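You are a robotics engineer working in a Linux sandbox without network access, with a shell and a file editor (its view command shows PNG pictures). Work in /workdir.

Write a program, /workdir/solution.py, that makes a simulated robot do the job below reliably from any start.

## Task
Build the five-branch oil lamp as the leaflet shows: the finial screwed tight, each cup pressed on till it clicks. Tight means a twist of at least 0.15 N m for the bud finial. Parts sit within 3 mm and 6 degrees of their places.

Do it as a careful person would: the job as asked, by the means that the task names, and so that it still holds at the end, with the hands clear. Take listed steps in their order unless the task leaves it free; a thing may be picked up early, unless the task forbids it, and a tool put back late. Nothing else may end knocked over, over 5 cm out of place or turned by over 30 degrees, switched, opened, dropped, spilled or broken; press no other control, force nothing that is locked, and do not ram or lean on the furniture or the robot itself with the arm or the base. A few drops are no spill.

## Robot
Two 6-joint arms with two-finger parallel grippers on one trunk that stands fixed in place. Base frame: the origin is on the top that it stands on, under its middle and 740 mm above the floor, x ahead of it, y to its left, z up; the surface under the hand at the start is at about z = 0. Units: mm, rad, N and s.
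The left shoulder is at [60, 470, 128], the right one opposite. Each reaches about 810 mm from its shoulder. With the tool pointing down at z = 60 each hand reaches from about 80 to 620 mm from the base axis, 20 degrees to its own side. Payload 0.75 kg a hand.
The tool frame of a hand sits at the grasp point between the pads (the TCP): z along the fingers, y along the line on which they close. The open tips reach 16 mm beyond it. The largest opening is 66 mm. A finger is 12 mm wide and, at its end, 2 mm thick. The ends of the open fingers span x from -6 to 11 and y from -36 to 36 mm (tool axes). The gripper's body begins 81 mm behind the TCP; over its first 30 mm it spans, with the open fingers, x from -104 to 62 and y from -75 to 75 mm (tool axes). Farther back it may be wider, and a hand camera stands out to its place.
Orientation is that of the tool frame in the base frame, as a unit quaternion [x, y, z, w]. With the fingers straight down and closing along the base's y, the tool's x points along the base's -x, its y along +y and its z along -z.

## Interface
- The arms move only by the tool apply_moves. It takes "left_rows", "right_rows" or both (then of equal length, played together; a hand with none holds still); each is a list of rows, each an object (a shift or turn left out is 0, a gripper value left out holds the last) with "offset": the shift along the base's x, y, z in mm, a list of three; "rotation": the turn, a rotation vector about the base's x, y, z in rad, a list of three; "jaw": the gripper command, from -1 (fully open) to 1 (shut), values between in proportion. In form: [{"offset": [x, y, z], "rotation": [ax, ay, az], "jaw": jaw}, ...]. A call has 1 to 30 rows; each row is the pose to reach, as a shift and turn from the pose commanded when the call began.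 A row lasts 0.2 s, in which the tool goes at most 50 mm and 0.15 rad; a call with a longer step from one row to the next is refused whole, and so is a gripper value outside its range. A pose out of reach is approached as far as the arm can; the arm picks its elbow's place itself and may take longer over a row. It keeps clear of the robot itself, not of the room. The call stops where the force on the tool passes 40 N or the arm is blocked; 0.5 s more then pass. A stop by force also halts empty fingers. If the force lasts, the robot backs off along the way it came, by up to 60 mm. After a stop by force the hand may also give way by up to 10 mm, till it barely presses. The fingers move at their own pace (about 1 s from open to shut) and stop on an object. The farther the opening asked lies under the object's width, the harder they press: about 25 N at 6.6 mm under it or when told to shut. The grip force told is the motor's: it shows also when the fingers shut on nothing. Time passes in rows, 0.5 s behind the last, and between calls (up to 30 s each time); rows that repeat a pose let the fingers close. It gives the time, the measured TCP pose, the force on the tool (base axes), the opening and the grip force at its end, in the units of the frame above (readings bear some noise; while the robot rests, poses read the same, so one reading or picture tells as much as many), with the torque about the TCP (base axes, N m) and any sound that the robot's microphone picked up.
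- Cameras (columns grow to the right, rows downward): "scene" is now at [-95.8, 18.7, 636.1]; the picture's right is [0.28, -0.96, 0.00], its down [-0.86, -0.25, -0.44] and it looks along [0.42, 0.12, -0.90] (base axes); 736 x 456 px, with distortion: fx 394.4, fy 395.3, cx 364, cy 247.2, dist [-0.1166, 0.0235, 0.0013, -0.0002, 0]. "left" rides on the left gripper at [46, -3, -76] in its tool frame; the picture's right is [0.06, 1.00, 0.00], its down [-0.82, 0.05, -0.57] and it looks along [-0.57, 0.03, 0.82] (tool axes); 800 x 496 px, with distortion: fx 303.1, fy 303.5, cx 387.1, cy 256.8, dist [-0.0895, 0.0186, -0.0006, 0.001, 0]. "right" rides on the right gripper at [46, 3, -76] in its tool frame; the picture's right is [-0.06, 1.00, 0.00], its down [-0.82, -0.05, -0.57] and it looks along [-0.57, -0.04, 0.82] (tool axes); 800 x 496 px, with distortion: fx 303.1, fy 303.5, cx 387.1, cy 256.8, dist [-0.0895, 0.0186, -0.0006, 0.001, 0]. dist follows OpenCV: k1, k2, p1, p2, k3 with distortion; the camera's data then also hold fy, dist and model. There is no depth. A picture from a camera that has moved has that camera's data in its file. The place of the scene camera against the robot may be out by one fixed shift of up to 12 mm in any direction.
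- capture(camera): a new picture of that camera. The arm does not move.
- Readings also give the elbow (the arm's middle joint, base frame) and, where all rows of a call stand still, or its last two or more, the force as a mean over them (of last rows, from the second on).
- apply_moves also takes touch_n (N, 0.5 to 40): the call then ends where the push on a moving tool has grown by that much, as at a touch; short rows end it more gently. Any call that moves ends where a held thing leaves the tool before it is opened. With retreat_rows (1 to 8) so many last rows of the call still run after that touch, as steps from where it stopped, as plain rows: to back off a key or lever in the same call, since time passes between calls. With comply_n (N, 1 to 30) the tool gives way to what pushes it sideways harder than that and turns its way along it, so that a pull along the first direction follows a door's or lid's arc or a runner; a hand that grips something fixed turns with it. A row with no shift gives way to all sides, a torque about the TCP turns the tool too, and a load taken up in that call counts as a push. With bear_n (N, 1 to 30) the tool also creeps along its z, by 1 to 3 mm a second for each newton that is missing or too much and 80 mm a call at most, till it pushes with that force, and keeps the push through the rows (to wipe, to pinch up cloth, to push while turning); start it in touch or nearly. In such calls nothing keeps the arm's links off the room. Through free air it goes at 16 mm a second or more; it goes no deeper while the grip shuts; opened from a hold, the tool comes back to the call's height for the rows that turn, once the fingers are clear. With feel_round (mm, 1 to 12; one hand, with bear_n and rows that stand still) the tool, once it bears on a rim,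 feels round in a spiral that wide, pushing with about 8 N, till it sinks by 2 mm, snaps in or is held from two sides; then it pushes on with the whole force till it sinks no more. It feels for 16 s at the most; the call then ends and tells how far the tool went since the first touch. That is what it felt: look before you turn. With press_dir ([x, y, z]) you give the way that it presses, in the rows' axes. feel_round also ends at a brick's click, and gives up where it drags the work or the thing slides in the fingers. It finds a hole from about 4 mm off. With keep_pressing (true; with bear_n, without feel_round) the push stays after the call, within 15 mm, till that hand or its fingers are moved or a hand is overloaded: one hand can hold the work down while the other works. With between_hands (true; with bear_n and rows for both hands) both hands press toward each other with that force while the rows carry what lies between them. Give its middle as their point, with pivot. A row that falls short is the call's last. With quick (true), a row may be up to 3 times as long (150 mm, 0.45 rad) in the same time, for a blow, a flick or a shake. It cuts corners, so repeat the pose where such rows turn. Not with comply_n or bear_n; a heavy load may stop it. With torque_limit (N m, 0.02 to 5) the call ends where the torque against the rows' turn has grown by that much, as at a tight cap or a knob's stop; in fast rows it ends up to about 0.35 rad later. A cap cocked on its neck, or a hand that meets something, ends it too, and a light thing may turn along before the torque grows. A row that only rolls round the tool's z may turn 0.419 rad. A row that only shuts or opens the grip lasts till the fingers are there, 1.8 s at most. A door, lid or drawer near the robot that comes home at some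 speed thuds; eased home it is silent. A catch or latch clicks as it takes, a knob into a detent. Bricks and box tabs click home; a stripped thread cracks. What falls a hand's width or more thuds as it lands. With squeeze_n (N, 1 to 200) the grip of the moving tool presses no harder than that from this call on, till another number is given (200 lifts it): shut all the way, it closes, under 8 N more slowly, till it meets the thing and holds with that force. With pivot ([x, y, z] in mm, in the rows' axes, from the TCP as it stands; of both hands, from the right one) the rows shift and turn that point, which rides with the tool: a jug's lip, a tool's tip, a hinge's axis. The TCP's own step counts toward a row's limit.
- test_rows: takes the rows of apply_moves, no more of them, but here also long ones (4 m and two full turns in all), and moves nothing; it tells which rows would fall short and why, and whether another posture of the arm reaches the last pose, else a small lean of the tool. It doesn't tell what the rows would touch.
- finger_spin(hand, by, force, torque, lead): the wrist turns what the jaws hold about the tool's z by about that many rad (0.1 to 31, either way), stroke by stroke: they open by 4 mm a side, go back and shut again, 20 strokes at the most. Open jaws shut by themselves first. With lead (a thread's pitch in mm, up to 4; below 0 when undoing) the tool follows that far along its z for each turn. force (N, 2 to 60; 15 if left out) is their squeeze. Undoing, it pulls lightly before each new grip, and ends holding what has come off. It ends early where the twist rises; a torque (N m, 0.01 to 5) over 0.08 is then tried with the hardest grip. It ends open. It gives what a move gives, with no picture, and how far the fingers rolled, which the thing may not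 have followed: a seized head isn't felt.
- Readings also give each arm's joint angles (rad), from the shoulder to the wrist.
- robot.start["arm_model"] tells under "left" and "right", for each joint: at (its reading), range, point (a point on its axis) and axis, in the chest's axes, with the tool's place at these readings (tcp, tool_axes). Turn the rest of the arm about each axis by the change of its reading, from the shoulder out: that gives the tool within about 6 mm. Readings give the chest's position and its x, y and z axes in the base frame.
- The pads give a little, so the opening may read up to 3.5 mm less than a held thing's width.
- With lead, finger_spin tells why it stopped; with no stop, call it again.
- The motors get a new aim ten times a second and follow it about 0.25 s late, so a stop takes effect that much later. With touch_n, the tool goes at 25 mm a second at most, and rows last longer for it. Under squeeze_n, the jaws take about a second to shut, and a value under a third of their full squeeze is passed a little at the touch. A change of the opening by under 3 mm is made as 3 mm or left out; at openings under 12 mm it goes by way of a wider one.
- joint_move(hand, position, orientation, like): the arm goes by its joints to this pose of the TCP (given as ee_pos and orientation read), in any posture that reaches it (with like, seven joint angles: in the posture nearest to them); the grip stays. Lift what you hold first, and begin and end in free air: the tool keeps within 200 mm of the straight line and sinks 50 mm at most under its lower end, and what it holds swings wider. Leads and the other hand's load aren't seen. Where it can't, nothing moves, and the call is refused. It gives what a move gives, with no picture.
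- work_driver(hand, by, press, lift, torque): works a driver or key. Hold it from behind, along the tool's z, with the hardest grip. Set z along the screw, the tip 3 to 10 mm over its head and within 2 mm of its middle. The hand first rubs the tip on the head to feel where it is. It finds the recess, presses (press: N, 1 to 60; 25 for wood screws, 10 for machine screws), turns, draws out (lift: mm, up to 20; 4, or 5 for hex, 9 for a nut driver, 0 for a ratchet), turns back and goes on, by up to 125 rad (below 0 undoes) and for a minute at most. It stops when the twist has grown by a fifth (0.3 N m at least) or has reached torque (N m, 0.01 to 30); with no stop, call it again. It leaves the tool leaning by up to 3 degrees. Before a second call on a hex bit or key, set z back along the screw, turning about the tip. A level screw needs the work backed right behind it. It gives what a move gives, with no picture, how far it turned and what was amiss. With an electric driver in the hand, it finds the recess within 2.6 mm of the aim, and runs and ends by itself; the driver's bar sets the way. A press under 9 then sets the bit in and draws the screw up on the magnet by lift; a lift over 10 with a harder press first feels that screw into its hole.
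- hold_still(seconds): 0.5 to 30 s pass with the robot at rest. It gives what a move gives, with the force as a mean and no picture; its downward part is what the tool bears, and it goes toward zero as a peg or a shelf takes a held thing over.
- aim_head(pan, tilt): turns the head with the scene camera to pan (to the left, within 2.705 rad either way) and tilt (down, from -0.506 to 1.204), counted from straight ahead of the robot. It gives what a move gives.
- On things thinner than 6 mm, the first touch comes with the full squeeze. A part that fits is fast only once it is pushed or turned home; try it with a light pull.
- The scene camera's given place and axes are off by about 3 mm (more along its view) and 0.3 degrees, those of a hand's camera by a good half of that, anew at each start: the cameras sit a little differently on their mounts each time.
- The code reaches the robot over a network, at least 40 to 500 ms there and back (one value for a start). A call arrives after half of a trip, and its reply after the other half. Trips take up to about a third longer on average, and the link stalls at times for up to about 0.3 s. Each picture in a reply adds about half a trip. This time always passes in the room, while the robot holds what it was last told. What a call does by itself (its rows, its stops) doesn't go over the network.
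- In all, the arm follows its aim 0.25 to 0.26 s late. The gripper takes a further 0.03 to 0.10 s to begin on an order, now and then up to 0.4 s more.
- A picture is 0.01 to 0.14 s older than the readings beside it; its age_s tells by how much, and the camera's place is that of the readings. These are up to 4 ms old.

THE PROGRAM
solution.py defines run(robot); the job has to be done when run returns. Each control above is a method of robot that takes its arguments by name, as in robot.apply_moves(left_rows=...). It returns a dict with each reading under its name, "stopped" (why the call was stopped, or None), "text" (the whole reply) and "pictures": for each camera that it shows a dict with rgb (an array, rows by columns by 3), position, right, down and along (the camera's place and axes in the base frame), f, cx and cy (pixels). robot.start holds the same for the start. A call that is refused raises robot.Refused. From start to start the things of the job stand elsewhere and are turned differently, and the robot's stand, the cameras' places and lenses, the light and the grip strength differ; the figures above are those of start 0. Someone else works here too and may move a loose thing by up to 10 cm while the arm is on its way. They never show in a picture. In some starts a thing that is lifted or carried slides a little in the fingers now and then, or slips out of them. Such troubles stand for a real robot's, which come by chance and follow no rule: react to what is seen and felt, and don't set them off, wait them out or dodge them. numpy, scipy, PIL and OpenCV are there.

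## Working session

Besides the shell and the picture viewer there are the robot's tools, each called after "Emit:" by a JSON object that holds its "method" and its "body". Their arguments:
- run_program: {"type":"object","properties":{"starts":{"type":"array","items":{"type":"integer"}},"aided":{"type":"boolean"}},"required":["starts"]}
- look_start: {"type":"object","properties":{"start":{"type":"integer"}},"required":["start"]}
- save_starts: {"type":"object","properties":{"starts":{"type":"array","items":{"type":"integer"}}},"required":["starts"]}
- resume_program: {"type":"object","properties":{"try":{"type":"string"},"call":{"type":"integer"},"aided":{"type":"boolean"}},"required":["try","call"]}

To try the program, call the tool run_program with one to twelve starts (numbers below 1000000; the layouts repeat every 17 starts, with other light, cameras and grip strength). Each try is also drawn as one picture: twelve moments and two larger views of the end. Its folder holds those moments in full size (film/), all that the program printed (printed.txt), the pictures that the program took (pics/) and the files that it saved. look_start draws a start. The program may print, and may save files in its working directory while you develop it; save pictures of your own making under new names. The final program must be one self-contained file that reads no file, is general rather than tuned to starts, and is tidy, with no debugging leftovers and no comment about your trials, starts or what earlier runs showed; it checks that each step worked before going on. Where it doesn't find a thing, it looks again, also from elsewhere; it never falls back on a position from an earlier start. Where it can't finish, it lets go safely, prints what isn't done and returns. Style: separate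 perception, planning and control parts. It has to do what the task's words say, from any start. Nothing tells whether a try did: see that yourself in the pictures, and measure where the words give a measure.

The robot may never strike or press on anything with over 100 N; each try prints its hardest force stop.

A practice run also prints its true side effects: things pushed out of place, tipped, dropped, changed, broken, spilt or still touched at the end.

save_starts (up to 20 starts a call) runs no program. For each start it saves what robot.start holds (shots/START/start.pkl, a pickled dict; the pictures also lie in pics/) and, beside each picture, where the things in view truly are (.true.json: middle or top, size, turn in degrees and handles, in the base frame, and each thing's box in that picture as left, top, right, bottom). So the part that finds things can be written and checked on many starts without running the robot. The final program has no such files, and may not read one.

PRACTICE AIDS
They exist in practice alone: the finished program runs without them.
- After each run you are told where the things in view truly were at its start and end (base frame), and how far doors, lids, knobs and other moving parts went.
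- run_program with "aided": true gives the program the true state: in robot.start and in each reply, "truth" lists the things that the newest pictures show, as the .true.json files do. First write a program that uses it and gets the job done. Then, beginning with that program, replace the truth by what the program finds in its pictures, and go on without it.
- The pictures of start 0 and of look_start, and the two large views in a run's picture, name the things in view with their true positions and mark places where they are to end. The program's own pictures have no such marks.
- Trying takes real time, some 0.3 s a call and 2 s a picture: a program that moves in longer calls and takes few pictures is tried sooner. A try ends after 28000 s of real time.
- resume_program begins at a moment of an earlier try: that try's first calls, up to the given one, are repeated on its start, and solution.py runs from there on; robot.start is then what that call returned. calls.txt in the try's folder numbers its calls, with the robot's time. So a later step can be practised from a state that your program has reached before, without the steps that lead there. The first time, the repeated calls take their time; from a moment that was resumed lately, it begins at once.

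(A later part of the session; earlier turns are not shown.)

```bash
cd /workdir; cat src/00* src/10_geometry.py src/15_kinematics.py src/20_solids.py src/30_parts.py
```

```text
from collections import Counter, namedtuple
from contextlib import suppress
from itertools import chain

import cv2
import numpy as np
from scipy.optimize import linear_sum_assignment
from scipy.sparse.csgraph import dijkstra
from scipy.spatial import ConvexHull
from scipy.spatial.transform import Rotation

# ======================================================================================
# Geometry: poses are 4 x 4 matrices; twists are (shift, rotation vector). mm and rad.
# ======================================================================================

UP = np.array([0.0, 0.0, 1.0])
norm = np.linalg.norm


def unit(v):
    return v / np.maximum(norm(v, axis=-1, keepdims=True), 1e-9)


def wrap(angle):
    return (angle + np.pi) % (2 * np.pi) - np.pi


def ramp(value, low, high):
    return np.clip((value - low) / (high - low), 0, 1)


def evenly(count, span=2 * np.pi):
    return np.linspace(0, span, count, endpoint=False)


def heading(v):
    return np.arctan2(v[1], v[0])


def from_twist(twist):
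    pose = np.eye(4)
    pose[:3, :3] = cv2.Rodrigues(np.array(twist[3:], float))[0]
    pose[:3, 3] = twist[:3]
    return pose


def to_twist(pose):
    return np.r_[pose[:3, 3], Rotation.from_matrix(pose[:3, :3]).as_rotvec()]


def shift(x=0.0, y=0.0, z=0.0):
    return from_twist([x, y, z, 0, 0, 0])


def turn(x=0.0, y=0.0, z=0.0):
    return from_twist([0, 0, 0, x, y, z])


def inverse(pose):
    result = np.eye(4)
    result[:3, :3] = pose[:3, :3].T
    result[:3, 3] = -pose[:3, 3] @ pose[:3, :3]
    return result


def apply(pose, points):
    return np.asarray(points, float) @ pose[:3, :3].T + pose[:3, 3]


def difference(goal, pose):
    """The shift and the turn, both in base axes, that lead from pose to goal."""
    return np.r_[goal[:3, 3] - pose[:3, 3], to_twist(goal @ inverse(pose))[3:]]


def displaced(pose, step):
    """The pose after a shift and a turn about its own origin, both in base axes."""
    result = from_twist(step)
    result[:3, :3] = result[:3, :3] @ pose[:3, :3]
    result[:3, 3] += pose[:3, 3]
    return result


def lean(pose):
    return np.arccos(np.clip(pose[2, 2], -1, 1))


def adjoint(pose):
    """Carries twists from the pose's own frame into the frame that it is given in."""
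    axes = pose[:3, :3]
    return np.block([[axes, np.cross(pose[:3, 3], axes.T).T], [np.zeros((3, 3)), axes]])


class Frame:
    """A pose that may ride on another frame."""

    def __init__(self, pose, parent=None):
        self.pose, self.parent = pose, parent

    @property
    def world(self):
        return self.pose if self.parent is None else self.parent.world @ self.pose

    def chain(self):
        return [self] + ([] if self.parent is None else self.parent.chain())

    def attach(self, parent, world=None):
        world = self.world if world is None else world
        self.pose = world if parent is None else inverse(parent.world) @ world
        self.parent = parent

    def doubt(self, shifts, turns, about=None):
        """How the frame may be off: a twist of one standard deviation for each axis of a world pose."""
        sigma = np.r_[np.broadcast_to(shifts, 3), np.broadcast_to(turns, 3)]
        columns = np.diag(sigma)[:, sigma > 0]
        return {self: columns if about is None else adjoint(inverse(self.world) @ about) @ columns}
class Linkage:
    """One arm. Its joints: waist, shoulder, elbow, forearm roll, wrist pitch, wrist roll.

    The errors are those of the six joint readings, of the arm's stand and of its camera's mount.
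    """

    UPPER_ARM, CROOK = np.hypot(300.0, 59.55), np.arctan2(59.55, 300.0)
    FOREARM, HAND = 300.0, 199.7
    LOWEST = np.array([-2.3, -1.3, 0.56, -2.4, 0.25, -2.92])
    HIGHEST = np.array([2.3, 1.15, 2.75, 2.4, 2.1, 2.92])
    USUAL_ERRORS = np.r_[0.03, 0.015, 0.015, 0.07, 0.02, 0.035,
                         4, 4, 4, 0.006, 0.006, 0.001,
                         1.6, 1.6, 1.6, 0.003, 0.003, 0.003]

    def __init__(self, shoulder, mount=np.eye(4), errors=0 * USUAL_ERRORS):
        self.shoulder, self.mount, self.errors = np.array(shoulder, float), mount, errors
        self.stand = shift(*shoulder) @ from_twist(errors[6:12])

    def corrected(self, change):
        return Linkage(self.shoulder, self.mount, self.errors + change)

    def frames(self, joints):
        """The poses of upper arm, forearm and tool; each has its z along the link."""
        waist, shoulder, elbow, twist, pitch, roll = joints + self.errors[:6]
        upper = self.stand @ turn(z=waist) @ turn(y=shoulder + self.CROOK)
        fore = upper @ from_twist([0, 0, self.UPPER_ARM, 0, elbow - self.CROOK, 0])
        wrist = fore @ from_twist([0, 0, self.FOREARM, 0, 0, twist]) @ turn(y=pitch)
        return upper, fore, wrist @ from_twist([0, 0, self.HAND, 0, 0, roll])

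    def pose(self, joints):
        return self.frames(joints)[2]

    def camera(self, joints):
        return self.pose(joints) @ self.mount @ from_twist(self.errors[12:])

    def joints(self, poses):
        """Joint angles for one tool pose or a stack of them; out of reach the arm is straight."""
        poses = inverse(self.stand) @ poses
        x, y, z = np.moveaxis(poses[..., :3, 3] - self.HAND * poses[..., :3, 2], -1, 0)
        a, b = self.UPPER_ARM, self.FOREARM
        bend = np.arccos(np.clip((x * x + y * y + z * z - a * a - b * b) / (2 * a * b), -1, 1))
        upper = np.arctan2(np.hypot(x, y), z) - np.arctan2(b * np.sin(bend), a + b * np.cos(bend))
        waist, fore = np.arctan2(y, x), upper + bend
        along = np.stack([np.sin(fore) * np.cos(waist), np.sin(fore) * np.sin(waist), np.cos(fore)], -1)
        across = np.stack([-np.sin(waist), np.cos(waist), 0 * waist], -1)
        wrist = np.stack([np.cross(across, along), across, along], -2) @ poses[..., :3, :3]
        return np.stack([waist, upper - self.CROOK, bend + self.CROOK,
                         np.arctan2(wrist[..., 1, 2], wrist[..., 0, 2]), np.arccos(np.clip(wrist[..., 2, 2], -1, 1)),
                         np.arctan2(wrist[..., 2, 1], -wrist[..., 2, 0])], -1) - self.errors[:6]

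    def levers(self, joints):
        """How far the wrist lies out from the shoulder and from the elbow."""
        fore = self.FOREARM * np.sin(joints[..., 1] + joints[..., 2])
        return self.UPPER_ARM * np.sin(joints[..., 1] + self.CROOK) + fore, fore

    def leeway(self, joints):
        """How far the nearest joint is from its limit; the hand must pass forearm and shoulder."""
        forearm = np.maximum(2.5 - abs(joints[..., 5]), 1.75 - joints[..., 4])
        shoulder = (self.levers(joints)[0] - 170) / self.FOREARM
        return np.min([(joints - self.LOWEST).min(-1), (self.HIGHEST - joints).min(-1), forearm, shoulder], axis=0)

    def bearing(self, point):
        return heading(point - self.shoulder)

    def posture(self, bearing, distance, height, pitch=0.0, sway=0.0, roll=0.0):
        """Joint angles that put the tool, pointing about downward, so far from the shoulder."""
        return self.joints(from_twist([*self.shoulder[:2], height, 0, 0, bearing]) @ shift(x=distance)
                           @ turn(y=np.pi - pitch) @ turn(x=sway) @ turn(z=roll))
# ======================================================================================
# Shapes: what the parts look like and what room they take
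# ======================================================================================

PLAIN, BRASS, DARK = range(3)  # edge kinds: any contrast, brass outline, dark on its outer side
CREASE = np.cos(np.radians(38))


class Solid:
    """A body made from a flat, counter-clockwise outline."""

    CELL, BORDER = 0.25, 2.0

    def __init__(self, outline, dark=(), brass=True):
        self.outline = np.array(outline, float)
        self.brass = brass
        self.sides = np.roll(self.outline, -1, 0) - self.outline
        self.normals = unit(self.sides[:, ::-1] * [1, -1])
        self.before = np.roll(self.normals, 1, 0)
        self.convex = (self.before * self.sides).sum(1) < 0
        self.sharp = (self.before * self.normals).sum(1) < CREASE
        self.dark = np.isin(np.arange(len(self.outline)), dark)
        self.low, self.high = self.outline.min(0), self.outline.max(0)
        cells = (self.outline - self.low + self.BORDER) / self.CELL
        size = np.int32(cells.max(0) + self.BORDER / self.CELL) + 2
        inside = cv2.fillPoly(np.zeros(size[::-1], np.uint8), [np.int32(cells * 16)], 1, shift=4)
        self.field = self.CELL * (cv2.distanceTransform(1 - inside, cv2.DIST_L2, 5)
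                                  - cv2.distanceTransform(inside, cv2.DIST_L2, 5) + inside)

    def flat_distance(self, a, b):
        near_a, near_b = (np.clip(v, low - self.BORDER, high + self.BORDER)
                          for v, low, high in zip((a, b), self.low, self.high))
        column, row = (np.int32((v - low + self.BORDER) / self.CELL + 0.5)
                       for v, low in zip((near_a, near_b), self.low))
        return self.field[row, column] + np.hypot(a - near_a, b - near_b)

    def along_sides(self, spacing):
        """Evenly spaced points of the outline and the side that each lies on."""
        ends = np.cumsum(norm(self.sides, axis=1))
        way = np.arange(min(spacing, ends[-1]) / 2, ends[-1], spacing)
        side = np.searchsorted(ends, way)
        corners = self.outline[side] + self.sides[side]
        return corners - unit(self.sides[side]) * (ends[side] - way)[:, None], side

    def corner_edges(self, eye, points, tangents, first, second, sharp, convex, shade):
        """Of edges between two faces, those that can show: points, tangents, outsides, kinds."""
        front = [((eye - points) * n).sum(1) > 0 for n in (first, second)]
        contour = (front[0] != front[1]) & convex
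        keep = contour | (front[0] & front[1] & (sharp | (shade != 0)))
        outside = np.where(front[0][:, None], np.cross(first, tangents), np.cross(tangents, second))
        border = ~contour & (shade != 0)
        outside[border] *= shade[border, None]
        kinds = np.where(border, DARK, np.where(contour & self.brass & (shade == 0), BRASS, PLAIN))
        return points[keep], tangents[keep], outside[keep], kinds[keep]


class Lathe(Solid):
    """An outline of (radius, z) turned about the upright axis through (x, 0)."""

    def __init__(self, outline, x=0.0, **looks):
        super().__init__(outline, **looks)
        self.centre = np.array([x, 0.0, 0.0])
        radius = self.high[0]
        self.box = self.centre + [[-radius, -radius, self.low[1]], [radius, radius, self.high[1]]]

    def distance(self, points):
        radius = np.hypot(points[..., 0] - self.centre[0], points[..., 1])
        return self.flat_distance(np.maximum(radius, 1.0), points[..., 2])

    @staticmethod
    def spun(flat, angles):
        return np.c_[flat[:, 0] * np.cos(angles), flat[:, 0] * np.sin(angles), flat[:, 1]]

    @staticmethod
    def rings(radii, spacing):
        counts = np.int32(np.ceil(np.pi * radii / spacing)) * 2
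        angles = np.concatenate([np.linspace(0, 2 * np.pi, n, endpoint=False) for n in counts])
        return np.repeat(np.arange(len(radii)), counts), angles

    def surface(self, spacing):
        flat = np.r_[self.along_sides(spacing)[0], self.outline[self.sharp & self.convex]]
        ring, angles = self.rings(flat[:, 0], spacing)
        return self.spun(flat[ring], angles) + self.centre

    def edges(self, eye, spacing):
        ring, angles = self.rings(self.outline[:, 0], spacing)
        shade = np.int32(self.dark) - np.roll(self.dark, 1)
        found = [self.corner_edges(
            eye, self.spun(self.outline[ring], angles) + self.centre,
            np.c_[-np.sin(angles), np.cos(angles), 0 * angles],
            self.spun(self.before[ring], angles), self.spun(self.normals[ring], angles),
            self.sharp[ring], self.convex[ring], shade[ring])]
        flat, side = self.along_sides(spacing)
        eye = eye - self.centre
        across, upward = self.normals[side].T
        grazing = (flat[:, 0] - upward * (eye[2] - flat[:, 1]) / np.maximum(across, 1e-6)) \
            / max(norm(eye[:2]), 1e-6)
        keep = (across > 0.05) & (abs(grazing) < 0.95)
        flat, side = flat[keep], side[keep]
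        for sign in (-1, 1):
            angles = heading(eye) + sign * np.arccos(grazing[keep])
            found.append((self.spun(flat, angles) + self.centre,
                          self.spun(unit(self.sides[side]), angles),
                          self.spun(self.normals[side], angles),
                          np.where(self.brass & ~self.dark[side], BRASS, PLAIN)))
        return found


class Faceted(Lathe):
    """A turned outline that is cut into flat facets."""

    def __init__(self, outline, facets):
        super().__init__(outline)
        self.facets = facets

    def distance(self, points):
        return super().distance(points) + 0.7

    def edges(self, eye, spacing):
        half = np.pi / self.facets
        flat, side = self.along_sides(spacing)
        counts = np.int32(np.ceil(2 * half * self.outline[:, 0] / spacing))
        ring = np.repeat(np.arange(len(counts)), counts)
        share = np.concatenate([(np.arange(n) + 0.5) / max(n, 1) for n in counts])[:, None]
        never, found = np.zeros(len(side), bool), []
        for angle in 2 * half * np.arange(self.facets):
            ridge, middle = np.full(len(side), angle), np.full(len(ring), angle + half)
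            found.append(self.corner_edges(
                eye, self.spun(flat, ridge), -self.spun(unit(self.sides[side]), ridge),
                self.spun(self.normals[side], ridge - half), self.spun(self.normals[side], ridge + half),
                never, ~never, 0 * side))
            ends = [self.spun(self.outline[ring], middle + sign * half) for sign in (-1, 1)]
            found.append(self.corner_edges(
                eye, ends[0] + share * (ends[1] - ends[0]), unit(ends[1] - ends[0]),
                self.spun(self.before[ring], middle), self.spun(self.normals[ring], middle),
                self.sharp[ring], self.convex[ring], 0 * ring))
        return found


class Prism(Solid):
    """An outline of (x, z) drawn out to both sides along y."""

    def __init__(self, outline, half, **looks):
        super().__init__(outline, **looks)
        self.half = half
        self.box = np.array([[self.low[0], -half, self.low[1]], [self.high[0], half, self.high[1]]])

    def distance(self, points):
        flat = self.flat_distance(points[..., 0], points[..., 2])
        deep = abs(points[..., 1]) - self.half
        return np.where((flat > 0) & (deep > 0), np.hypot(flat, deep), np.maximum(flat, deep))

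    @staticmethod
    def raised(flat, y=0.0):
        return np.c_[flat[:, 0], np.broadcast_to(y, len(flat)), flat[:, 1]]

    def surface(self, spacing):
        flat = np.r_[self.along_sides(spacing)[0], self.outline[self.sharp & self.convex]]
        layers = np.linspace(-self.half, self.half, int(2 * self.half / spacing) + 2)
        return np.concatenate([self.raised(flat, y) for y in layers])

    def edges(self, eye, spacing):
        flat, side = self.along_sides(spacing)
        every, found = np.ones(len(side), bool), []
        for sign in (-1, 1):
            wall, face = self.raised(self.normals[side]), self.raised(0 * flat, sign)
            found.append(self.corner_edges(eye, self.raised(flat, sign * self.half),
                                           np.cross(face, wall), wall, face, every, every, 0 * side))
        count = int(np.ceil(2 * self.half / spacing))
        corner = np.repeat(np.arange(len(self.outline)), count)
        y = np.tile(((np.arange(count) + 0.5) * 2 / count - 1) * self.half, len(self.outline))
        found.append(self.corner_edges(
            eye, self.raised(self.outline[corner], y), self.raised(0 * self.outline[corner], 1),
            self.raised(self.before[corner]), self.raised(self.normals[corner]),
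            self.sharp[corner], self.convex[corner], 0 * corner))
        return found


class Hull:
    """A convex body that takes room and blocks the sight but is not looked for."""

    def __init__(self, *layers):
        """Each layer is a rectangle: (x from, x to, y from, y to, z)."""
        corners = np.array([(x, y, layer[4]) for layer in layers for x in layer[:2] for y in layer[2:4]], float)
        hull = ConvexHull(corners)
        self.planes = np.unique(hull.equations.round(6), axis=0)
        self.triangles = corners[hull.simplices]
        self.box = np.array([corners.min(0), corners.max(0)])

    def distance(self, points):
        return (points @ self.planes[:, :3].T + self.planes[:, 3]).max(-1)

    def surface(self, spacing):
        n = int(2 * norm(self.box[1] - self.box[0]) / spacing)
        shares = np.array([(i, j, n - i - j) for i in range(n + 1) for j in range(n + 1 - i)]) / n
        points = (shares @ self.triangles).reshape(-1, 3)
        points = points[np.argsort(-norm(points - self.box.mean(0), axis=1))]
        return points[np.unique(np.round(points / spacing), axis=0, return_index=True)[1]]


def block(x, y, z):
    return Hull(*[(*x, *y, level) for level in z])


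class Shape:
    """Solids, and the dark mouths of square sockets in a face that looks up.

    Period is the turn about z after which it looks the same (0: any turn). Rests are the
    turns about x and y in which it can lie on a level top, the usual one first.
    """

    SOCKET_MOUTH = 7.2

    def __init__(self, name, solids, period=0.0, rests=((0, 0),), sockets=(), spacing=5.0):
        self.name, self.solids, self.period, self.sockets = name, solids, period, sockets
        self.rests = [turn(y=y) @ turn(x=x) for x, y in rests]
        self.points = np.concatenate([solid.surface(spacing) for solid in solids])
        self.low, self.high = self.points.min(0), self.points.max(0)
        self.middle = (self.low + self.high) / 2
        self.radius = norm(self.points - self.middle, axis=1).max()

    def distance(self, points):
        return np.min([solid.distance(points) for solid in self.solids], axis=0)

    def edges(self, eye, spacing):
        found = [edges for solid in self.solids for edges in solid.edges(eye, spacing)]
        count = int(np.ceil(1.5 * self.SOCKET_MOUTH / spacing))
        rim = np.c_[np.full(count, 0.5), np.linspace(-0.45, 0.45, count + 2)[1:-1], np.zeros(count)]
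        for socket in self.sockets:
            if eye[2] > socket[2, 3]:
                for quarter in range(4):
                    side = socket @ turn(z=quarter * np.pi / 2)
                    found.append((apply(side, rim * self.SOCKET_MOUTH), np.tile(side[:3, 1], (count, 1)),
                                  np.tile(-side[:3, 0], (count, 1)), np.full(count, DARK)))
        return [np.concatenate(column) for column in zip(*found)]

    def hides(self, eye, points, margin=-0.3):
        """Which of the lines of sight from the eye to the points pass through the shape."""
        hidden = np.zeros(len(points), bool)
        rays = unit(eye - points)
        rays[rays == 0] = 1e-9
        for solid in self.solids:
            box = solid.box + [[-margin], [margin]]
            cuts = (box[:, None] - points) / rays
            near = np.maximum(cuts.min(0).max(1), 0)
            far = np.minimum(cuts.max(0).min(1), norm(eye - points, axis=1))
            hit = np.flatnonzero((far > near) & ~hidden)
            if len(hit):
                steps = np.linspace(near[hit], far[hit], min(int((far - near)[hit].max()) + 3, 48)).T
                samples = points[hit, None] + steps[..., None] * rays[hit, None]
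                hidden[hit] = solid.distance(samples).min(1) < margin
        return hidden


class Body(Frame):
    """A shape at a pose."""

    def __init__(self, shape, pose, parent=None):
        super().__init__(pose, parent)
        self.shape = shape

    @property
    def middle(self):
        return apply(self.world, self.shape.middle)

    @property
    def points(self):
        return apply(self.world, self.shape.points)

    def distance(self, points):
        return self.shape.distance(apply(inverse(self.world), points))
# ======================================================================================
# The lamp's parts and the robot's hand
# ======================================================================================

ROD_TOP = 200.0
TENON_LENGTH = 13.0
PIN_X, PIN_SEAT, PIN_TOP = 66.0, 27.3, 33.3
SOCKETS = [turn(z=2 * np.pi * k / 5) @ shift(21.0, 0, 15.1) for k in range(5)]

FOOT = Shape("lamp foot", [
    Lathe([(0, 0), (62, 0), (62, 4.9), (57.8, 5.9), (56.8, 7.9), (56, 9.6), (44.7, 14), (27.1, 23.8),
           (17.4, 32.1), (15.2, 35.9), (16.5, 38.5), (16.5, 39.6), (0, 39.6)], dark=[5]),
    Lathe([(0, 39.6), (3, 39.6), (3, ROD_TOP - 1), (2, ROD_TOP), (0, ROD_TOP)], brass=False)])
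BULB = Shape("bulb stem", [
    Lathe([(3.3, 0), (14, 0), (14, 3.8), (10.3, 6.8), (15.2, 12.9), (17.5, 17.1), (18, 22), (17.1, 27.9),
           (14.2, 32.7), (10.4, 37.1), (14, 40.1), (14, 44), (4.1, 44), (3.3, 43.1)], dark=[13])],
    rests=[(0, 0), (0, 1.57)])
HUB = Shape("five-hole hub", [
    Lathe([(3.2, 0), (30, 0), (31, 1), (31, 13.8), (30, 15.1), (12, 15.1), (12, 31), (3.2, 31)], dark=[7])],
    period=2 * np.pi / 5, rests=[(0, 0), (0, 2.42), (0, np.pi)], sockets=SOCKETS)
BANDED = Shape("banded stem", [
    Lathe([(3.3, 0), (11.5, 0), (11.5, 4), (9, 6), (9, 11), (11.5, 13), (9, 15.5), (10.8, 18), (10.8, 34),
           (9, 36.5), (11.5, 39), (9, 41), (9, 46), (11.5, 48), (11.5, 52), (4.1, 52), (3.3, 51)],
          dark=[7, 16])],
    rests=[(0, 0), (0, 1.57)])
BOWL = Shape("top bowl", [
    Lathe([(3.2, 0), (12.9, 0), (12.9, 3.3), (27.9, 11), (27.9, 19.6), (28.5, 19.7), (28.2, 21.3),
           (25.9, 21.3), (25.9, 13.5), (8, 10.5), (8, 22), (3.2, 22)], dark=[11])],
    rests=[(0, 0), (0, np.pi)])
FINIAL = Shape("bud finial", [
    Lathe([(0, 0), (11, 0), (8.1, 12.1), (0, 12.1)]),
    Faceted([(0, 12.1), (8.2, 12.1), (13, 16.9), (12.9, 29.6), (1, 52), (0, 52)], facets=8)],
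    period=np.pi / 4, rests=[(0, 0), (0, 1.57)])
CUP = Shape("wick cup", [
    Lathe([(0, 0), (11.7, 0), (11.7, 1.4), (8, 6.9), (20.9, 14.8), (20.9, 24.4), (21.5, 24.6), (20.9, 26),
           (18.8, 26), (18.8, 17.1), (0, 12)])],
    rests=[(0, 0), (0, 1.01), (0, np.pi)])
BRANCH = Shape("scroll branch", [
    Prism([(-5, 0), (6.9, 0), (10.9, 1.3), (15, 3.7), (19, 7), (22.8, 9.9), (28, 11.4), (33.2, 10.3),
           (38.2, 6.5), (43.3, 3.6), (48.2, 1.6), (53, 0.8), (57.9, 1.4), (62.8, 3.4), (67, 6.6), (69.7, 11.9),
           (70.9, 18), (70.9, 22.6), (61.1, 22.6), (61.1, 18.2), (59.9, 13.9), (57.3, 11.5), (53.2, 10.5),
           (48.1, 12.1), (43.1, 15.1), (38.3, 18.5), (33.2, 20.8), (27.9, 21), (22.9, 20.3), (17.6, 18.4),
           (12.8, 14.9), (9.2, 11.6), (5.7, 10), (-1.5, 10), (-5, 7.6)], half=5.0),
    Prism([(-3.35, -TENON_LENGTH), (3.35, -TENON_LENGTH), (3.35, 0), (-3.35, 0)], half=3.35),
    Lathe([(0, 21.1), (6, 21.1), (11, 25.2), (11, PIN_SEAT), (3, PIN_SEAT), (3, PIN_TOP - 1), (2, PIN_TOP),
           (0, PIN_TOP)], x=PIN_X)],
    period=2 * np.pi, rests=[(0, 0.26), (1.57, -0.12), (-1.57, -0.12), (np.pi, -0.3)])
BRANCH_ASTRIDE = turn(y=-0.1)  # with the tenon on the table and the belly on the board

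KIT = [FOOT, BULB, HUB, BANDED, BOWL, FINIAL] + 5 * [BRANCH] + 5 * [CUP]  # in the leaflet's order
SEATS = {BULB: (FOOT, [shift(z=39.8)]), HUB: (FOOT, [shift(z=83.8)]), BANDED: (FOOT, [shift(z=114.8)]),
         BOWL: (FOOT, [shift(z=166.8)]), FINIAL: (FOOT, [shift(z=188.8)]),
         BRANCH: (HUB, SOCKETS), CUP: (BRANCH, [shift(PIN_X, 0, PIN_SEAT)])}
WEIGHTS = {BULB: 2.3, HUB: 4.0, BANDED: 1.3, BOWL: 1.5, FINIAL: 1.3, BRANCH: 0.9, CUP: 0.8}
# How loosely each part sits: shifts and turns in its own axes.
PLAY = {BULB: (0.3, 0), HUB: (0.3, [0, 0, 0.02]), BANDED: (0.3, 0), BOWL: (0.3, 0), FINIAL: (0.3, [0, 0, 0.05]),
        BRANCH: (0.5, 0.02), CUP: (0.5, [0.02, 0.02, 0])}
DROOPS = [turn(y=angle) for angle in (0, 0.025, 0.05)]  # of a branch in its socket
MOST_SHIFT, MOST_LEAN = 3.0, np.radians(6)

BOARD_TOP = 20.0
BOARD = Shape("board", [Prism([(-55, 0), (55, 0), (55, BOARD_TOP), (-55, BOARD_TOP)], half=125)], spacing=7)
LEAFLET = Shape("leaflet", [Prism([(0, 0), (190, 0), (151, 260)], half=211, brass=False)], spacing=16)


def finger_shape(side):
    """One finger with its carriage, in the tool frame as it stands when the hand is shut."""
    blade = [(-2.5, 7.5, 0, 2, 16), (-16, 21, 2.5, 22, -25), (-27, 32, 4.5, 30, -58)]
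    carriage = [(20, 27, 7, 28, -40), (20, 37, 7, 31, -50), (-20, 36, 7, 31, -60), (-20, 28, 7, 31, -80)]
    return Shape("finger", [Hull(*[(a, b, side * c, side * d, z) for a, b, c, d, z in layers])
                            for layers in (blade, carriage)])


FINGERS = {side: finger_shape(side) for side in (-1, 1)}
PALM = Shape("hand", [
    block((-22, 28), (-78, 78), (-110, -78)), block((-35, 32), (-20, 20), (-135, -85)),
    block((28, 62), (-12, 12), (-95, -72)), block((-115, -35), (-25, 25), (-145, -97)),
    block((-30, 30), (-30, 30), (-230, -135))], spacing=12)
PALM_CORNERS = PALM.points[ConvexHull(PALM.points).vertices]
UPPER_ARM = Shape("upper arm", [block((-80, 30), (-35, 35), (0, 330))], spacing=20)
FOREARM = Shape("forearm", [block((-30, 30), (-35, 35), (-30, 300))], spacing=20)
ARM_BASE = Shape("arm base", [Lathe([(0, 0), (110, 0), (110, 14), (80, 14), (80, 90), (55, 160), (0, 160)])],
                 spacing=12)
MAST = Shape("mast", [Lathe([(0, 0), (58, 0), (58, 115), (0, 115)]),
                      Hull((-35, 35, -35, 35, 110), (-140, -60, -35, 35, 520))], spacing=12)
SHOULDERS = {"left": (60.0, 470.0, 128.0), "right": (60.0, -470.0, 128.0)}
OPEN = 66.0
PAD = np.array([2.5, 0.0, 10.0])  # the middle of the finger pads in the tool framecat: 'src/00*': No such file or directory
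```

```bash
cd /workdir; cat src/40_vision.py src/50_finding.py
```

```text
# ======================================================================================
# Perception, part 1: fitting shapes to the edges in pictures
# ======================================================================================


def sample(image, columns, rows):
    return cv2.remap(image, np.float32(columns), np.float32(rows), cv2.INTER_LINEAR,
                     borderMode=cv2.BORDER_REPLICATE)


def saturate(value, knee):
    return value ** 2 / (value ** 2 + knee ** 2)


def camera_pose(picture):
    pose = shift(*picture["position"])
    axes = np.array([picture["right"], picture["down"], picture["along"]]).T
    pose[:3, :3] = Rotation.from_matrix(axes).as_matrix()
    return pose


class View(Frame):
    """A picture and the pose of its camera. Screens are bodies that only block the sight."""

    def __init__(self, picture, pose, parent=None):
        super().__init__(pose, parent)
        self.focal = np.array([picture["f"], picture.get("fy", picture["f"])])
        self.centre = np.array([picture["cx"], picture["cy"]])
        self.distortion = np.array(picture.get("dist", np.zeros(5)), float)
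        self.rgb = np.asarray(picture["rgb"])
        self.size = np.array(self.rgb.shape[1::-1])
        self.screens = []
        red, green, blue = cv2.split(cv2.GaussianBlur(np.float32(self.rgb), (0, 0), 0.55))
        chroma = cv2.GaussianBlur(red - (green + blue) / 2, (0, 0), 0.6)
        luma = 0.3 * red + 0.59 * green + 0.11 * blue
        glare = 0.25 * np.clip((red - 235) / 18, 0, 1)
        warmth = np.clip(2 * chroma / (red + green + blue + 20) + glare, -0.05, 0.3)
        warmth += 0.12 * np.clip(((green + 8) / (blue + 8) - 1.55) / 0.4, 0, 1)
        self.channels = cv2.merge([luma, chroma, warmth])

    def to_pixels(self, local):
        k1, k2, p1, p2, k3 = self.distortion
        x, y = np.moveaxis(local[..., :2] / np.maximum(local[..., 2:], 1.0), -1, 0)
        r2 = np.minimum(x * x + y * y, 4.0)
        radial = 1 + r2 * (k1 + r2 * (k2 + r2 * k3))
        bent = np.stack([x * radial + 2 * p1 * x * y + p2 * (r2 + 2 * x * x),
                         y * radial + p1 * (r2 + 2 * y * y) + 2 * p2 * x * y], -1)
        return bent * self.focal + self.centre

    def project(self, points):
        return self.to_pixels(apply(inverse(self.world), points))

    def shows(self, points, border=4):
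        local = apply(inverse(self.world), points)
        pixels = self.to_pixels(local)
        inside = ((pixels > border) & (pixels < self.size - 1 - border)).all(-1)
        return inside & (local[..., 2] > 0.4 * norm(local, axis=-1))

    def rays(self, pixels):
        matrix = np.array([[self.focal[0], 0, self.centre[0]], [0, self.focal[1], self.centre[1]], [0, 0, 1]])
        flat = cv2.undistortPoints(np.float64(pixels).reshape(-1, 1, 2), matrix, self.distortion)[:, 0]
        return np.c_[flat, np.ones(len(flat))] @ self.world[:3, :3].T

    def on_level(self, pixels, z):
        eye, rays = self.world[:3, 3], self.rays(pixels)
        return eye + rays * ((z - eye[2]) / np.minimum(rays[:, 2:], -1e-3))

    def slopes(self, pixels, blur):
        """Gradients of log brightness and of warmth at rows of pixels, scaled to the height of a step."""
        low = np.int32(np.clip([pixels[..., k].min() - 3 * blur for k in (0, 1)], 0, self.size - 4))
        high = np.int32(np.clip([pixels[..., k].max() + 3 * blur for k in (0, 1)], low + 4, self.size))
        window = self.channels[low[1]:high[1], low[0]:high[0]]
        image = cv2.GaussianBlur(cv2.merge([np.log(window[..., 0] + 20), window[..., 2]]), (0, 0), blur)
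        gain = 2.5 * np.hypot(blur, 1) / 8
        slopes = cv2.merge([cv2.Sobel(image, cv2.CV_32F, dx, 1 - dx, scale=gain) for dx in (1, 0)])
        return sample(slopes, pixels[..., 0] - low[0], pixels[..., 1] - low[1])

    def hidden(self, points, bodies):
        eye = self.world[:3, 3]
        hidden = np.zeros(len(points), bool)
        rays = unit(points - eye)
        for body in list(bodies) + self.screens:
            toward = body.middle - eye
            near = np.flatnonzero(~hidden & (norm(np.cross(rays, toward), axis=1) < body.shape.radius + 3))
            if len(near):
                back = inverse(body.world)
                margin = 1.2 if body in self.screens else -0.3
                hidden[near] = body.shape.hides(apply(back, eye), apply(back, points[near]), margin)
        return hidden


class Outline:
    """The pieces of edge by which one body should show in one view."""

    SPACING = 3.0

    def __init__(self, view, body, scenery):
        self.view, self.body = view, body
        eye = apply(inverse(body.world), view.world[:3, 3])
        spacing = max(self.SPACING * norm(eye - body.shape.middle) / view.focal[0], 0.7)
        points, tangents, outsides, kinds = body.shape.edges(eye, spacing)
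        world = apply(body.world, points)
        pixels = view.project(world)
        along, outward = (view.project(apply(body.world, points + 0.1 * v)) - pixels for v in (tangents, outsides))
        normals = unit(along)[:, ::-1] * [1, -1]
        normals *= np.where((normals * outward).sum(1) < 0, -1, 1)[:, None]
        lengths = np.minimum(norm(along, axis=1) * 10 * spacing / self.SPACING, 1.5)
        keep = np.flatnonzero(view.shows(world) & (lengths > 0.15))
        keep = keep[~view.hidden(world[keep], scenery)]
        self.points, self.normals, self.kinds, self.lengths = points[keep], normals[keep], kinds[keep], lengths[keep]
        self.targets = self.trust = None

    def pixels(self):
        return self.view.project(apply(self.body.world, self.points))

    def motion(self, doubts, count):
        """How the pixels move with each of so many unknowns: an array of pieces x 2 x unknowns."""
        world = apply(self.body.world, self.points)
        moved = self.view.project(world[:, None] + 0.01 * np.eye(4, 3))
        flow = np.moveaxis(moved[:, :3] - moved[:, 3:], 1, 2) / 0.01
        twists = np.zeros((6, count))
        for sign, frames in ((1, self.body.chain()), (-1, self.view.chain())):
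            twists += sum(sign * adjoint(frame.world) @ doubts[frame] for frame in frames if frame in doubts)
        return np.concatenate([flow, np.cross(world[:, None], flow)], 2) @ twists

    def match(self, reach):
        """Picks for each piece the likeliest edge of the picture along its normal."""
        pixels = self.pixels()
        offsets = np.arange(-2 * reach - 2.5, 2 * reach + 2.6, 0.5)
        line = pixels[:, None] + offsets[:, None] * self.normals[:, None]
        aside = (self.normals[:, ::-1] * [1, -1])[:, None]
        profile = sum(sample(self.view.channels, *np.moveaxis(line + k * aside, -1, 0)) for k in (-1, 0, 1)) / 3
        slope = profile[:, 5:-3] - profile[:, 3:-5]
        strength = np.hypot(slope[..., 0], 1.3 * slope[..., 1])
        level = (profile[:, 8:, 0] + profile[:, :-8, 0]) / 2 + 20
        quality = saturate(strength / level, 0.07)
        cooling = np.clip((profile[:, :-8, 2] - profile[:, 8:, 2]) / 0.14, 0, 1)
        kinds, offsets = self.kinds[:, None], offsets[4:-4]
        quality *= np.where(kinds == BRASS, 0.35 + 0.65 * cooling, np.where(kinds == DARK, slope[..., 0] < 0, 0.6))
        peak = np.zeros(strength.shape, bool)
        peak[:, 1:-1] = (strength[:, 1:-1] > strength[:, :-2]) & (strength[:, 1:-1] >= strength[:, 2:])
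        quality *= peak
        best = np.clip((quality * np.exp(-0.5 * (offsets / reach) ** 2)).argmax(1), 1, len(offsets) - 2)
        piece = np.arange(len(best))
        before, at, after = (strength[piece, best + k] for k in (-1, 0, 1))
        fine = np.clip(0.25 * (after - before) / np.maximum(2 * at - before - after, 1e-6), -0.25, 0.25)
        self.targets = pixels + (offsets[best] + fine)[:, None] * self.normals
        self.trust = quality[piece, best]

    def misses(self):
        return ((self.targets - self.pixels()) * self.normals).sum(1)

    def confirmed(self):
        """The length of outline, in pieces, that lies on edges of the picture."""
        return (self.lengths * np.minimum(self.trust / 0.15, 1) * (abs(self.misses()) < 1.0)).sum()

    def scores(self, pixels, pieces, blur):
        """How well each of many placings (rows of pixels) of the given pieces meets edges."""
        slope = self.view.slopes(pixels, blur)
        normals, kinds = np.float32(self.normals[pieces]), self.kinds[pieces]
        light = slope[..., 0] * normals[:, 0] + slope[..., 2] * normals[:, 1]
        warm = np.maximum(-slope[..., 1] * normals[:, 0] - slope[..., 3] * normals[:, 1], 0)
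        light = np.where(kinds == DARK, np.maximum(-light, 0), abs(light))
        lengths = self.lengths[pieces]
        return (light / (light + 0.3)) @ (lengths * np.where(kinds == DARK, 1.3, 0.45)) \
            + (warm / (warm + 0.15)) @ (lengths * (kinds == BRASS))


class Fit:
    """Moves frames, within their doubts, till the bodies lie on the pictures' edges.

    Each doubt maps frames to columns of twists; the frames of one doubt move together.
    """

    PIXEL_NOISE = 0.9
    # Rounds of the search: least doubt, blur and scatter in pixels, placings tried and kept.
    ROUNDS = ((14, 9, 20, 1200, 40), (14, 9, 9, 800, 30), (2.4, 4, 6, 500, 24), (2.4, 4, 4, 400, 16),
              (1.2, 2, 2.5, 400, 10), (1.2, 2, 1.5, 300, 6), (0.6, 1, 0.9, 300, 4), (0.6, 1, 0.5, 200, 1))

    def __init__(self, views, bodies, doubts, scenery=()):
        self.views, self.bodies = views, list(bodies)
        self.scenery = self.bodies + [body for body in scenery if body not in self.bodies]
        firsts = np.cumsum([0] + [next(iter(doubt.values())).shape[1] for doubt in doubts])
        self.state = np.zeros(firsts[-1])
        self.doubts = {frame: np.zeros((6, firsts[-1])) for doubt in doubts for frame in doubt}
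        for doubt, first, last in zip(doubts, firsts, firsts[1:]):
            for frame, columns in doubt.items():
                self.doubts[frame][:, first:last] = columns
        self.origins = {frame: frame.pose for frame in self.doubts}
        self.information = np.eye(len(self.state))
        self.expected = 0 * self.state
        self.outlines = []

    def place(self, state):
        self.state = state
        for frame, columns in self.doubts.items():
            frame.pose = self.origins[frame] @ from_twist(columns @ state)

    def motion(self, outline):
        return outline.motion(self.doubts, len(self.state))

    def undo(self):
        self.place(0 * self.state)

    def draw(self):
        outlines = [Outline(view, body, self.scenery) for view in self.views for body in self.bodies
                    if view.shows(body.points[::7]).any()]
        self.outlines = [outline for outline in outlines if len(outline.points) > 3]

    def search(self, pieces=260):
        """A coarse random search over the doubts that narrows round the best placings."""
        self.draw()
        if not self.outlines:
            return self
        random = np.random.default_rng(0)
        share = min(1.0, pieces / sum(len(outline.points) for outline in self.outlines))
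        picks = [random.permutation(len(o.points))[:max(int(share * len(o.points)), 2)] for o in self.outlines]
        bases = [np.float32(o.pixels()[pick]) for o, pick in zip(self.outlines, picks)]
        motions = [np.float32(self.motion(o)[pick]) for o, pick in zip(self.outlines, picks)]
        flat = np.concatenate(motions).reshape(-1, len(self.state))
        moved = max(np.count_nonzero(abs(flat).sum(1)) / 2, 1)
        power, axes = np.linalg.eigh(flat.T @ flat / moved)
        pixels_per_sigma = np.sqrt(np.maximum(power, 1e-9))
        best = np.zeros((1, len(self.state)))
        rounds = [entry for entry in self.ROUNDS if entry[0] < pixels_per_sigma.max()]
        for number, (_, blur, scatter, count, kept) in enumerate(rounds):
            scatter, count = (scatter, count) if number else (np.inf, 2 * count)
            noise = random.normal(size=(count, len(self.state))) * np.minimum(scatter / pixels_per_sigma, 1.2)
            steps = np.r_[best, 0 * best[:1], best[np.arange(count) % len(best)]
                          + noise * (pixels_per_sigma > 0.4 * blur) @ axes.T]
            score = -0.35 * ((self.state + steps) ** 2).sum(1)
            for outline, pick, base, motion in zip(self.outlines, picks, bases, motions):
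                pixels = base + (np.float32(steps) @ motion.reshape(-1, len(self.state)).T).reshape(len(steps), -1, 2)
                score = score + outline.scores(pixels, pick, blur)
            best = steps[np.argsort(-score)[:kept]]
        self.place(self.state + best[0])
        return self

    def refine(self, reaches=((3.0, 2.0), (1.5, 1.0))):
        """Robust least squares on matched edges; the outlines are redrawn for each group."""
        for group in reaches:
            self.draw()
            if not self.outlines:
                break
            rows = np.concatenate([np.einsum("na,nak->nk", o.normals, self.motion(o)) for o in self.outlines])
            for reach in group:
                for outline in self.outlines:
                    outline.match(reach)
                misses = np.concatenate([o.misses() for o in self.outlines])
                trust = np.concatenate([o.trust * o.lengths for o in self.outlines]) / self.PIXEL_NOISE ** 2
                step = 0 * self.state
                for scale in (0.8, 0.5, 0.4, 0.4):
                    weights = trust / (1 + ((misses - rows @ step) / (scale * reach)) ** 2)
                    self.information = rows.T @ (rows * weights[:, None]) + np.eye(len(step))
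                    step = np.linalg.solve(self.information, rows.T @ (weights * misses) + self.expected - self.state)
                self.place(self.state + step)
        return self

    def solve(self):
        return self.search().refine()

    def chosen(self, body, view):
        return [outline for outline in self.outlines if body in (None, outline.body) and view in (None, outline.view)]

    def length(self, body=None, view=None):
        """How many pieces of outline are in sight."""
        return sum(outline.lengths.sum() for outline in self.chosen(body, view))

    def support(self, body=None, view=None):
        """The share of the expected outline that was found."""
        return sum(outline.confirmed() for outline in self.chosen(body, view)) / max(self.length(body, view), 1.0)
# ======================================================================================
# Perception, part 2: finding things whose place is not known
# ======================================================================================


def within_reach(points):
    gaps = [norm(points[..., :2] - shoulder[:2], axis=-1) for shoulder in SHOULDERS.values()]
    return (np.min(gaps, axis=0) < 760) & (points[..., 0] > -90) & (abs(points[..., 1]) < 830)


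def resting(shape, attitude, place, level=0.0):
    """The shape in that attitude, with its middle over the place and its lowest point on the level."""
    x, y = place[:2] - apply(attitude, shape.middle)[:2]
    return Body(shape, shift(x, y, level - apply(attitude, shape.points)[:, 2].min()) @ attitude)


def stands_plainly(body):
    """Whether the body is in its usual rest on the table itself."""
    return body.world[2, :3] @ body.shape.rests[0][2, :3] > 0.997 and body.points[:, 2].min() < 3


def resting_doubt(body, sideways, spin):
    height, tilt = (0, 0) if stands_plainly(body) else (2.0, 0.1)
    turnable = body.shape.period or 0.1 < lean(body.world) < 3
    return body.doubt([sideways, sideways, height], [tilt, tilt, spin * bool(turnable)], shift(*body.middle))


def settle(body, poses, play, views, scenery, riders=None, reaches=(3, 2, 1)):
    """Fits the body, within its play, from each of the poses on; keeps the best fit and gives its support."""
    outcomes = []
    for body.pose in poses:
        fit = Fit(views, riders or [body], [body.doubt(*play)], scenery).refine([reaches])
        outcomes.append((fit.support(), body.pose))
    support, body.pose = max(outcomes, key=lambda outcome: outcome[0])
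    return support


def spin_to_fit(body, views, scenery):
    """Turns a body with sockets or facets about its axis to where they show."""
    poses = [body.pose @ turn(z=body.shape.period * k / 7) for k in (0, 1, -1, 2, -2, 3, -3)]
    settle(body, poses, ([0.5, 0.5, 0], [0, 0, 0.06]), views, scenery)


def silhouette(view, body):
    """The body's soft mask in the picture, and the pixel at the mask's top left corner."""
    local = apply(inverse(view.world), body.points)
    pixels = np.clip(view.to_pixels(local), -40, view.size + 40)
    gap = int(np.clip(7 * view.focal[0] / max(local[:, 2].mean(), 1), 2, 20)) + 1
    corner = np.int32(np.floor(pixels.min(0))) - gap - 1
    columns, rows = np.int32(2 * (pixels - corner) + 1).T
    mask = np.zeros([(cells.max() // 2 + gap + 2) * 2 for cells in (rows, columns)], np.uint8)
    mask[rows, columns] = 1
    mask = cv2.morphologyEx(mask, cv2.MORPH_CLOSE, cv2.getStructuringElement(cv2.MORPH_ELLIPSE, (4 * gap + 1,) * 2))
    return cv2.resize(np.float32(mask), None, fx=0.5, fy=0.5, interpolation=cv2.INTER_AREA), corner


class Scan:
    """Sorts a picture's pixels by colour, against that of the table top, and explains them by shapes."""

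    MARGIN = 160
    SMALLEST_PATCH = 230.0  # square mm
    LEAST_MERIT = 0.85

    def __init__(self, view):
        self.view = view
        red, green, blue = cv2.split(np.log(cv2.GaussianBlur(np.float32(view.rgb), (0, 0), 0.7) + 8))
        colours = cv2.merge([red - green, green - blue, red])
        grid = np.mgrid[4:view.size[0]:12, 4:view.size[1]:12].reshape(2, -1).T
        columns, rows = grid[within_reach(view.on_level(grid, 0))].T
        samples = colours[rows, columns]
        greener_half = samples[samples[:, 0] <= np.median(samples[:, 0])]
        self.redder, self.yellower, self.lighter = cv2.split(colours - np.median(greener_half, axis=0))
        self.evidence = None

    def largest_patch(self, mask, level):
        """The outline, cast on a level, of the largest patch that reaches into the working area."""
        mask = cv2.morphologyEx(np.uint8(mask), cv2.MORPH_OPEN, np.ones((5, 5)))
        contours = cv2.findContours(mask, cv2.RETR_EXTERNAL, cv2.CHAIN_APPROX_SIMPLE)[0]
        for contour in sorted(contours, key=cv2.contourArea, reverse=True):
            points = self.view.on_level(contour[:, 0], level)
            if cv2.contourArea(contour) > 1500 and (norm(points[:, :2] - [350, 0], axis=1) < 400).any():
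                return points[:, :2]
        return None

    def leaflet(self):
        points = self.largest_patch((self.lighter > 0.6) & (self.redder > 0.15) & (self.yellower < 0), 0)
        if points is None:
            return None
        left, right = (points[(points @ [-1, side]).argmax()] for side in (0.5, -0.5))
        return Body(LEAFLET, shift(*(left + right) / 2) @ turn(z=heading(left - right) - np.pi / 2))

    def board(self):
        points = self.largest_patch((self.redder > 0.33) & (abs(self.yellower - 0.22) < 0.15), BOARD_TOP)
        if points is None:
            return None
        middle, sides, angle = cv2.minAreaRect(np.float32(points))
        board = Body(BOARD, shift(*middle) @ turn(z=np.radians(angle + 90 * (sides[0] > sides[1]))))
        Fit([self.view], [board], [board.doubt([7, 12, 0], [0, 0, 0.03])]).solve()
        return board

    def region(self, body):
        mask = np.zeros(self.view.size[::-1], np.uint8)
        points = body.points[self.view.shows(body.points, border=-60)]
        return cv2.fillConvexPoly(mask, cv2.convexHull(np.int32(self.view.project(points) + 0.5)), 1) \
            if len(points) else mask

    def table(self):
        """A mask of the table top with all that lies on it."""
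        bare = np.uint8((abs(self.redder) < 0.12) & (abs(self.yellower) < 0.15) & (self.lighter < 0.45))
        bare = cv2.morphologyEx(bare, cv2.MORPH_OPEN, np.ones((15, 15)))
        return cv2.fillConvexPoly(0 * bare, cv2.convexHull(cv2.findNonZero(bare)), 1) if bare.any() else bare

    def weigh_pixels(self, scenery):
        """Evidence for unknown brass: 1 for it, -1 against it, 0 where a pixel tells nothing."""
        evidence = ramp(self.redder, 0.12, 0.36) + ramp(self.redder + self.yellower, 0.25, 0.7) - 1
        for body in scenery + self.view.screens:
            if body.shape is BOARD:
                evidence = np.where(self.region(body), 2 * ramp(self.yellower, 0.28, 0.46) - 1, evidence)
            elif body.shape not in KIT or body not in scenery:
                evidence[self.region(body) > 0] = 0
        self.evidence = np.pad(np.float32(evidence) * self.table(), self.MARGIN)
        for body in scenery:
            if body.shape in KIT and self.view.shows(body.points).any():
                self.explain(body)

    def window(self, corner, shape):
        column, row = np.maximum(corner + self.MARGIN, 0)
        return self.evidence[row:row + shape[0], column:column + shape[1]]

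    def explain(self, body):
        mask, corner = silhouette(self.view, body)
        self.window(corner, mask.shape)[cv2.dilate(mask, np.ones((5, 5))) > 0.5] = 0

    def cover(self, body):
        """The evidence within the body's silhouette, and the silhouette's area."""
        mask, corner = silhouette(self.view, body)
        return (self.window(corner, mask.shape) * mask).sum(), mask.sum()

    def largest_unexplained(self):
        """The place of the largest patch of unknown brass, half its extent in pixels, and its mask."""
        brass = cv2.morphologyEx(np.uint8(self.evidence > 0.3), cv2.MORPH_OPEN, np.ones((3, 3)))
        _, labels, boxes, centres = cv2.connectedComponentsWithStats(brass)
        places = self.view.on_level(centres - self.MARGIN, 15)
        depths = apply(inverse(self.view.world), places)[:, 2]
        areas = boxes[:, 4] * (depths / self.view.focal[0]) ** 2 * within_reach(places)
        areas[0] = 0
        best = areas.argmax()
        return (places[best], boxes[best, 2:4] // 2, labels == best) if areas[best] > self.SMALLEST_PATCH else None

    def slide(self, body, leeway):
        """Shifts the body on its level to where its silhouette covers the most evidence."""
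        mask, corner = silhouette(self.view, body)
        sums = cv2.matchTemplate(self.window(corner - leeway, mask.shape + 2 * leeway[::-1]), mask, cv2.TM_CCORR)
        _, gain, _, at = cv2.minMaxLoc(sums)
        middle = body.middle
        body.pose = shift(*self.view.on_level(self.view.project(middle) + at - leeway, middle[2])[0] - middle) @ body.pose
        return gain

    def guesses(self, place, leeway, shapes, boards):
        """For each shape and way to rest the best placings on a patch; the likeliest come first."""
        found = []
        for shape in shapes:
            ways = [(rest, level) for rest in shape.rests for level in [0] + [BOARD_TOP] * len(boards)]
            ways += [(BRANCH_ASTRIDE, 0) for _ in boards if shape is BRANCH]
            for rest, level in ways:
                count = 40 if shape is BRANCH else 12 if 0.1 < lean(rest) < 3 else 1
                bodies = [resting(shape, turn(z=yaw) @ rest, place, level) for yaw in evenly(count)]
                gains = np.array([self.slide(body, leeway) for body in bodies])
                peaks = np.flatnonzero((gains >= np.roll(gains, 1)) & (gains >= np.roll(gains, -1)))
                found += [(gains[k], bodies[k]) for k in peaks
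                          if all(-7 < board.distance(bodies[k].points).min() < (3 if level else np.inf)
                                 for board in boards)]
        found.sort(key=lambda guess: -guess[0] * (1.15 if stands_plainly(guess[1]) else 1))
        bodies = [body for gain, body in found
                  if gain >= 0.55 * found[0][0] and norm(body.middle - found[0][1].middle) < 35]
        return [body for rank, body in enumerate(bodies) if rank < 7 or lean(body.world) < 0.3]

    def merit(self, body, area, scenery, witnesses):
        """Fits a guess to the pictures and tells how well it explains them."""
        witnesses = [view for view in witnesses if view is not self.view and view.shows(body.middle)
                     and not view.hidden(body.middle[None], scenery)[0]]
        views = [self.view] + sorted(witnesses, key=lambda view: norm(view.world[:3, 3] - body.middle))[:3]
        Fit(views, [body], [resting_doubt(body, 2.5, 0.1)], scenery).search().refine([(3, 2)])
        if body.shape is HUB:
            spin_to_fit(body, views, scenery)
        fit = Fit(views, [body], [resting_doubt(body, 1.5, 0.05)], scenery).refine([(1.5, 1)])
        gain, own_area = self.cover(body)
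        return gain / max(area, own_area) * (fit.support() > 0.3) + fit.support() - 0.12 * (not stands_plainly(body))

    def parts(self, wanted, scenery, witnesses=()):
        """Bodies for as many of the wanted shapes as the picture shows besides the scenery."""
        self.weigh_pixels(scenery)
        spots = []
        for _ in range(len(wanted) + 8):
            if not (patch := self.largest_unexplained()):
                break
            place, extent, mask = patch
            boards = [body for body in scenery if body.shape is BOARD and body.distance(place) < 45]
            guesses = self.guesses(place, np.minimum(extent + 14, 80), dict.fromkeys(wanted), boards)
            areas = [self.cover(body)[1] for body in guesses]
            rated = sorted(((self.merit(body, areas[0], scenery, witnesses), body) for body in guesses),
                           key=lambda guess: -guess[0])
            if rated and rated[0][0] > self.LEAST_MERIT:
                spots.append(rated)
                self.explain(rated[0][1])
            else:
                self.evidence[mask] = 0
        table = [[next((guess for guess in spot if guess[1].shape is shape), (0, None)) for shape in wanted]
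                 for spot in spots]
        merits = np.reshape([[guess[0] for guess in row] for row in table], (len(spots), len(wanted)))
        pairs = zip(*linear_sum_assignment(np.maximum(merits, self.LEAST_MERIT), maximize=True))
        return [table[spot][k][1] for spot, k in pairs if merits[spot, k] > self.LEAST_MERIT]
```

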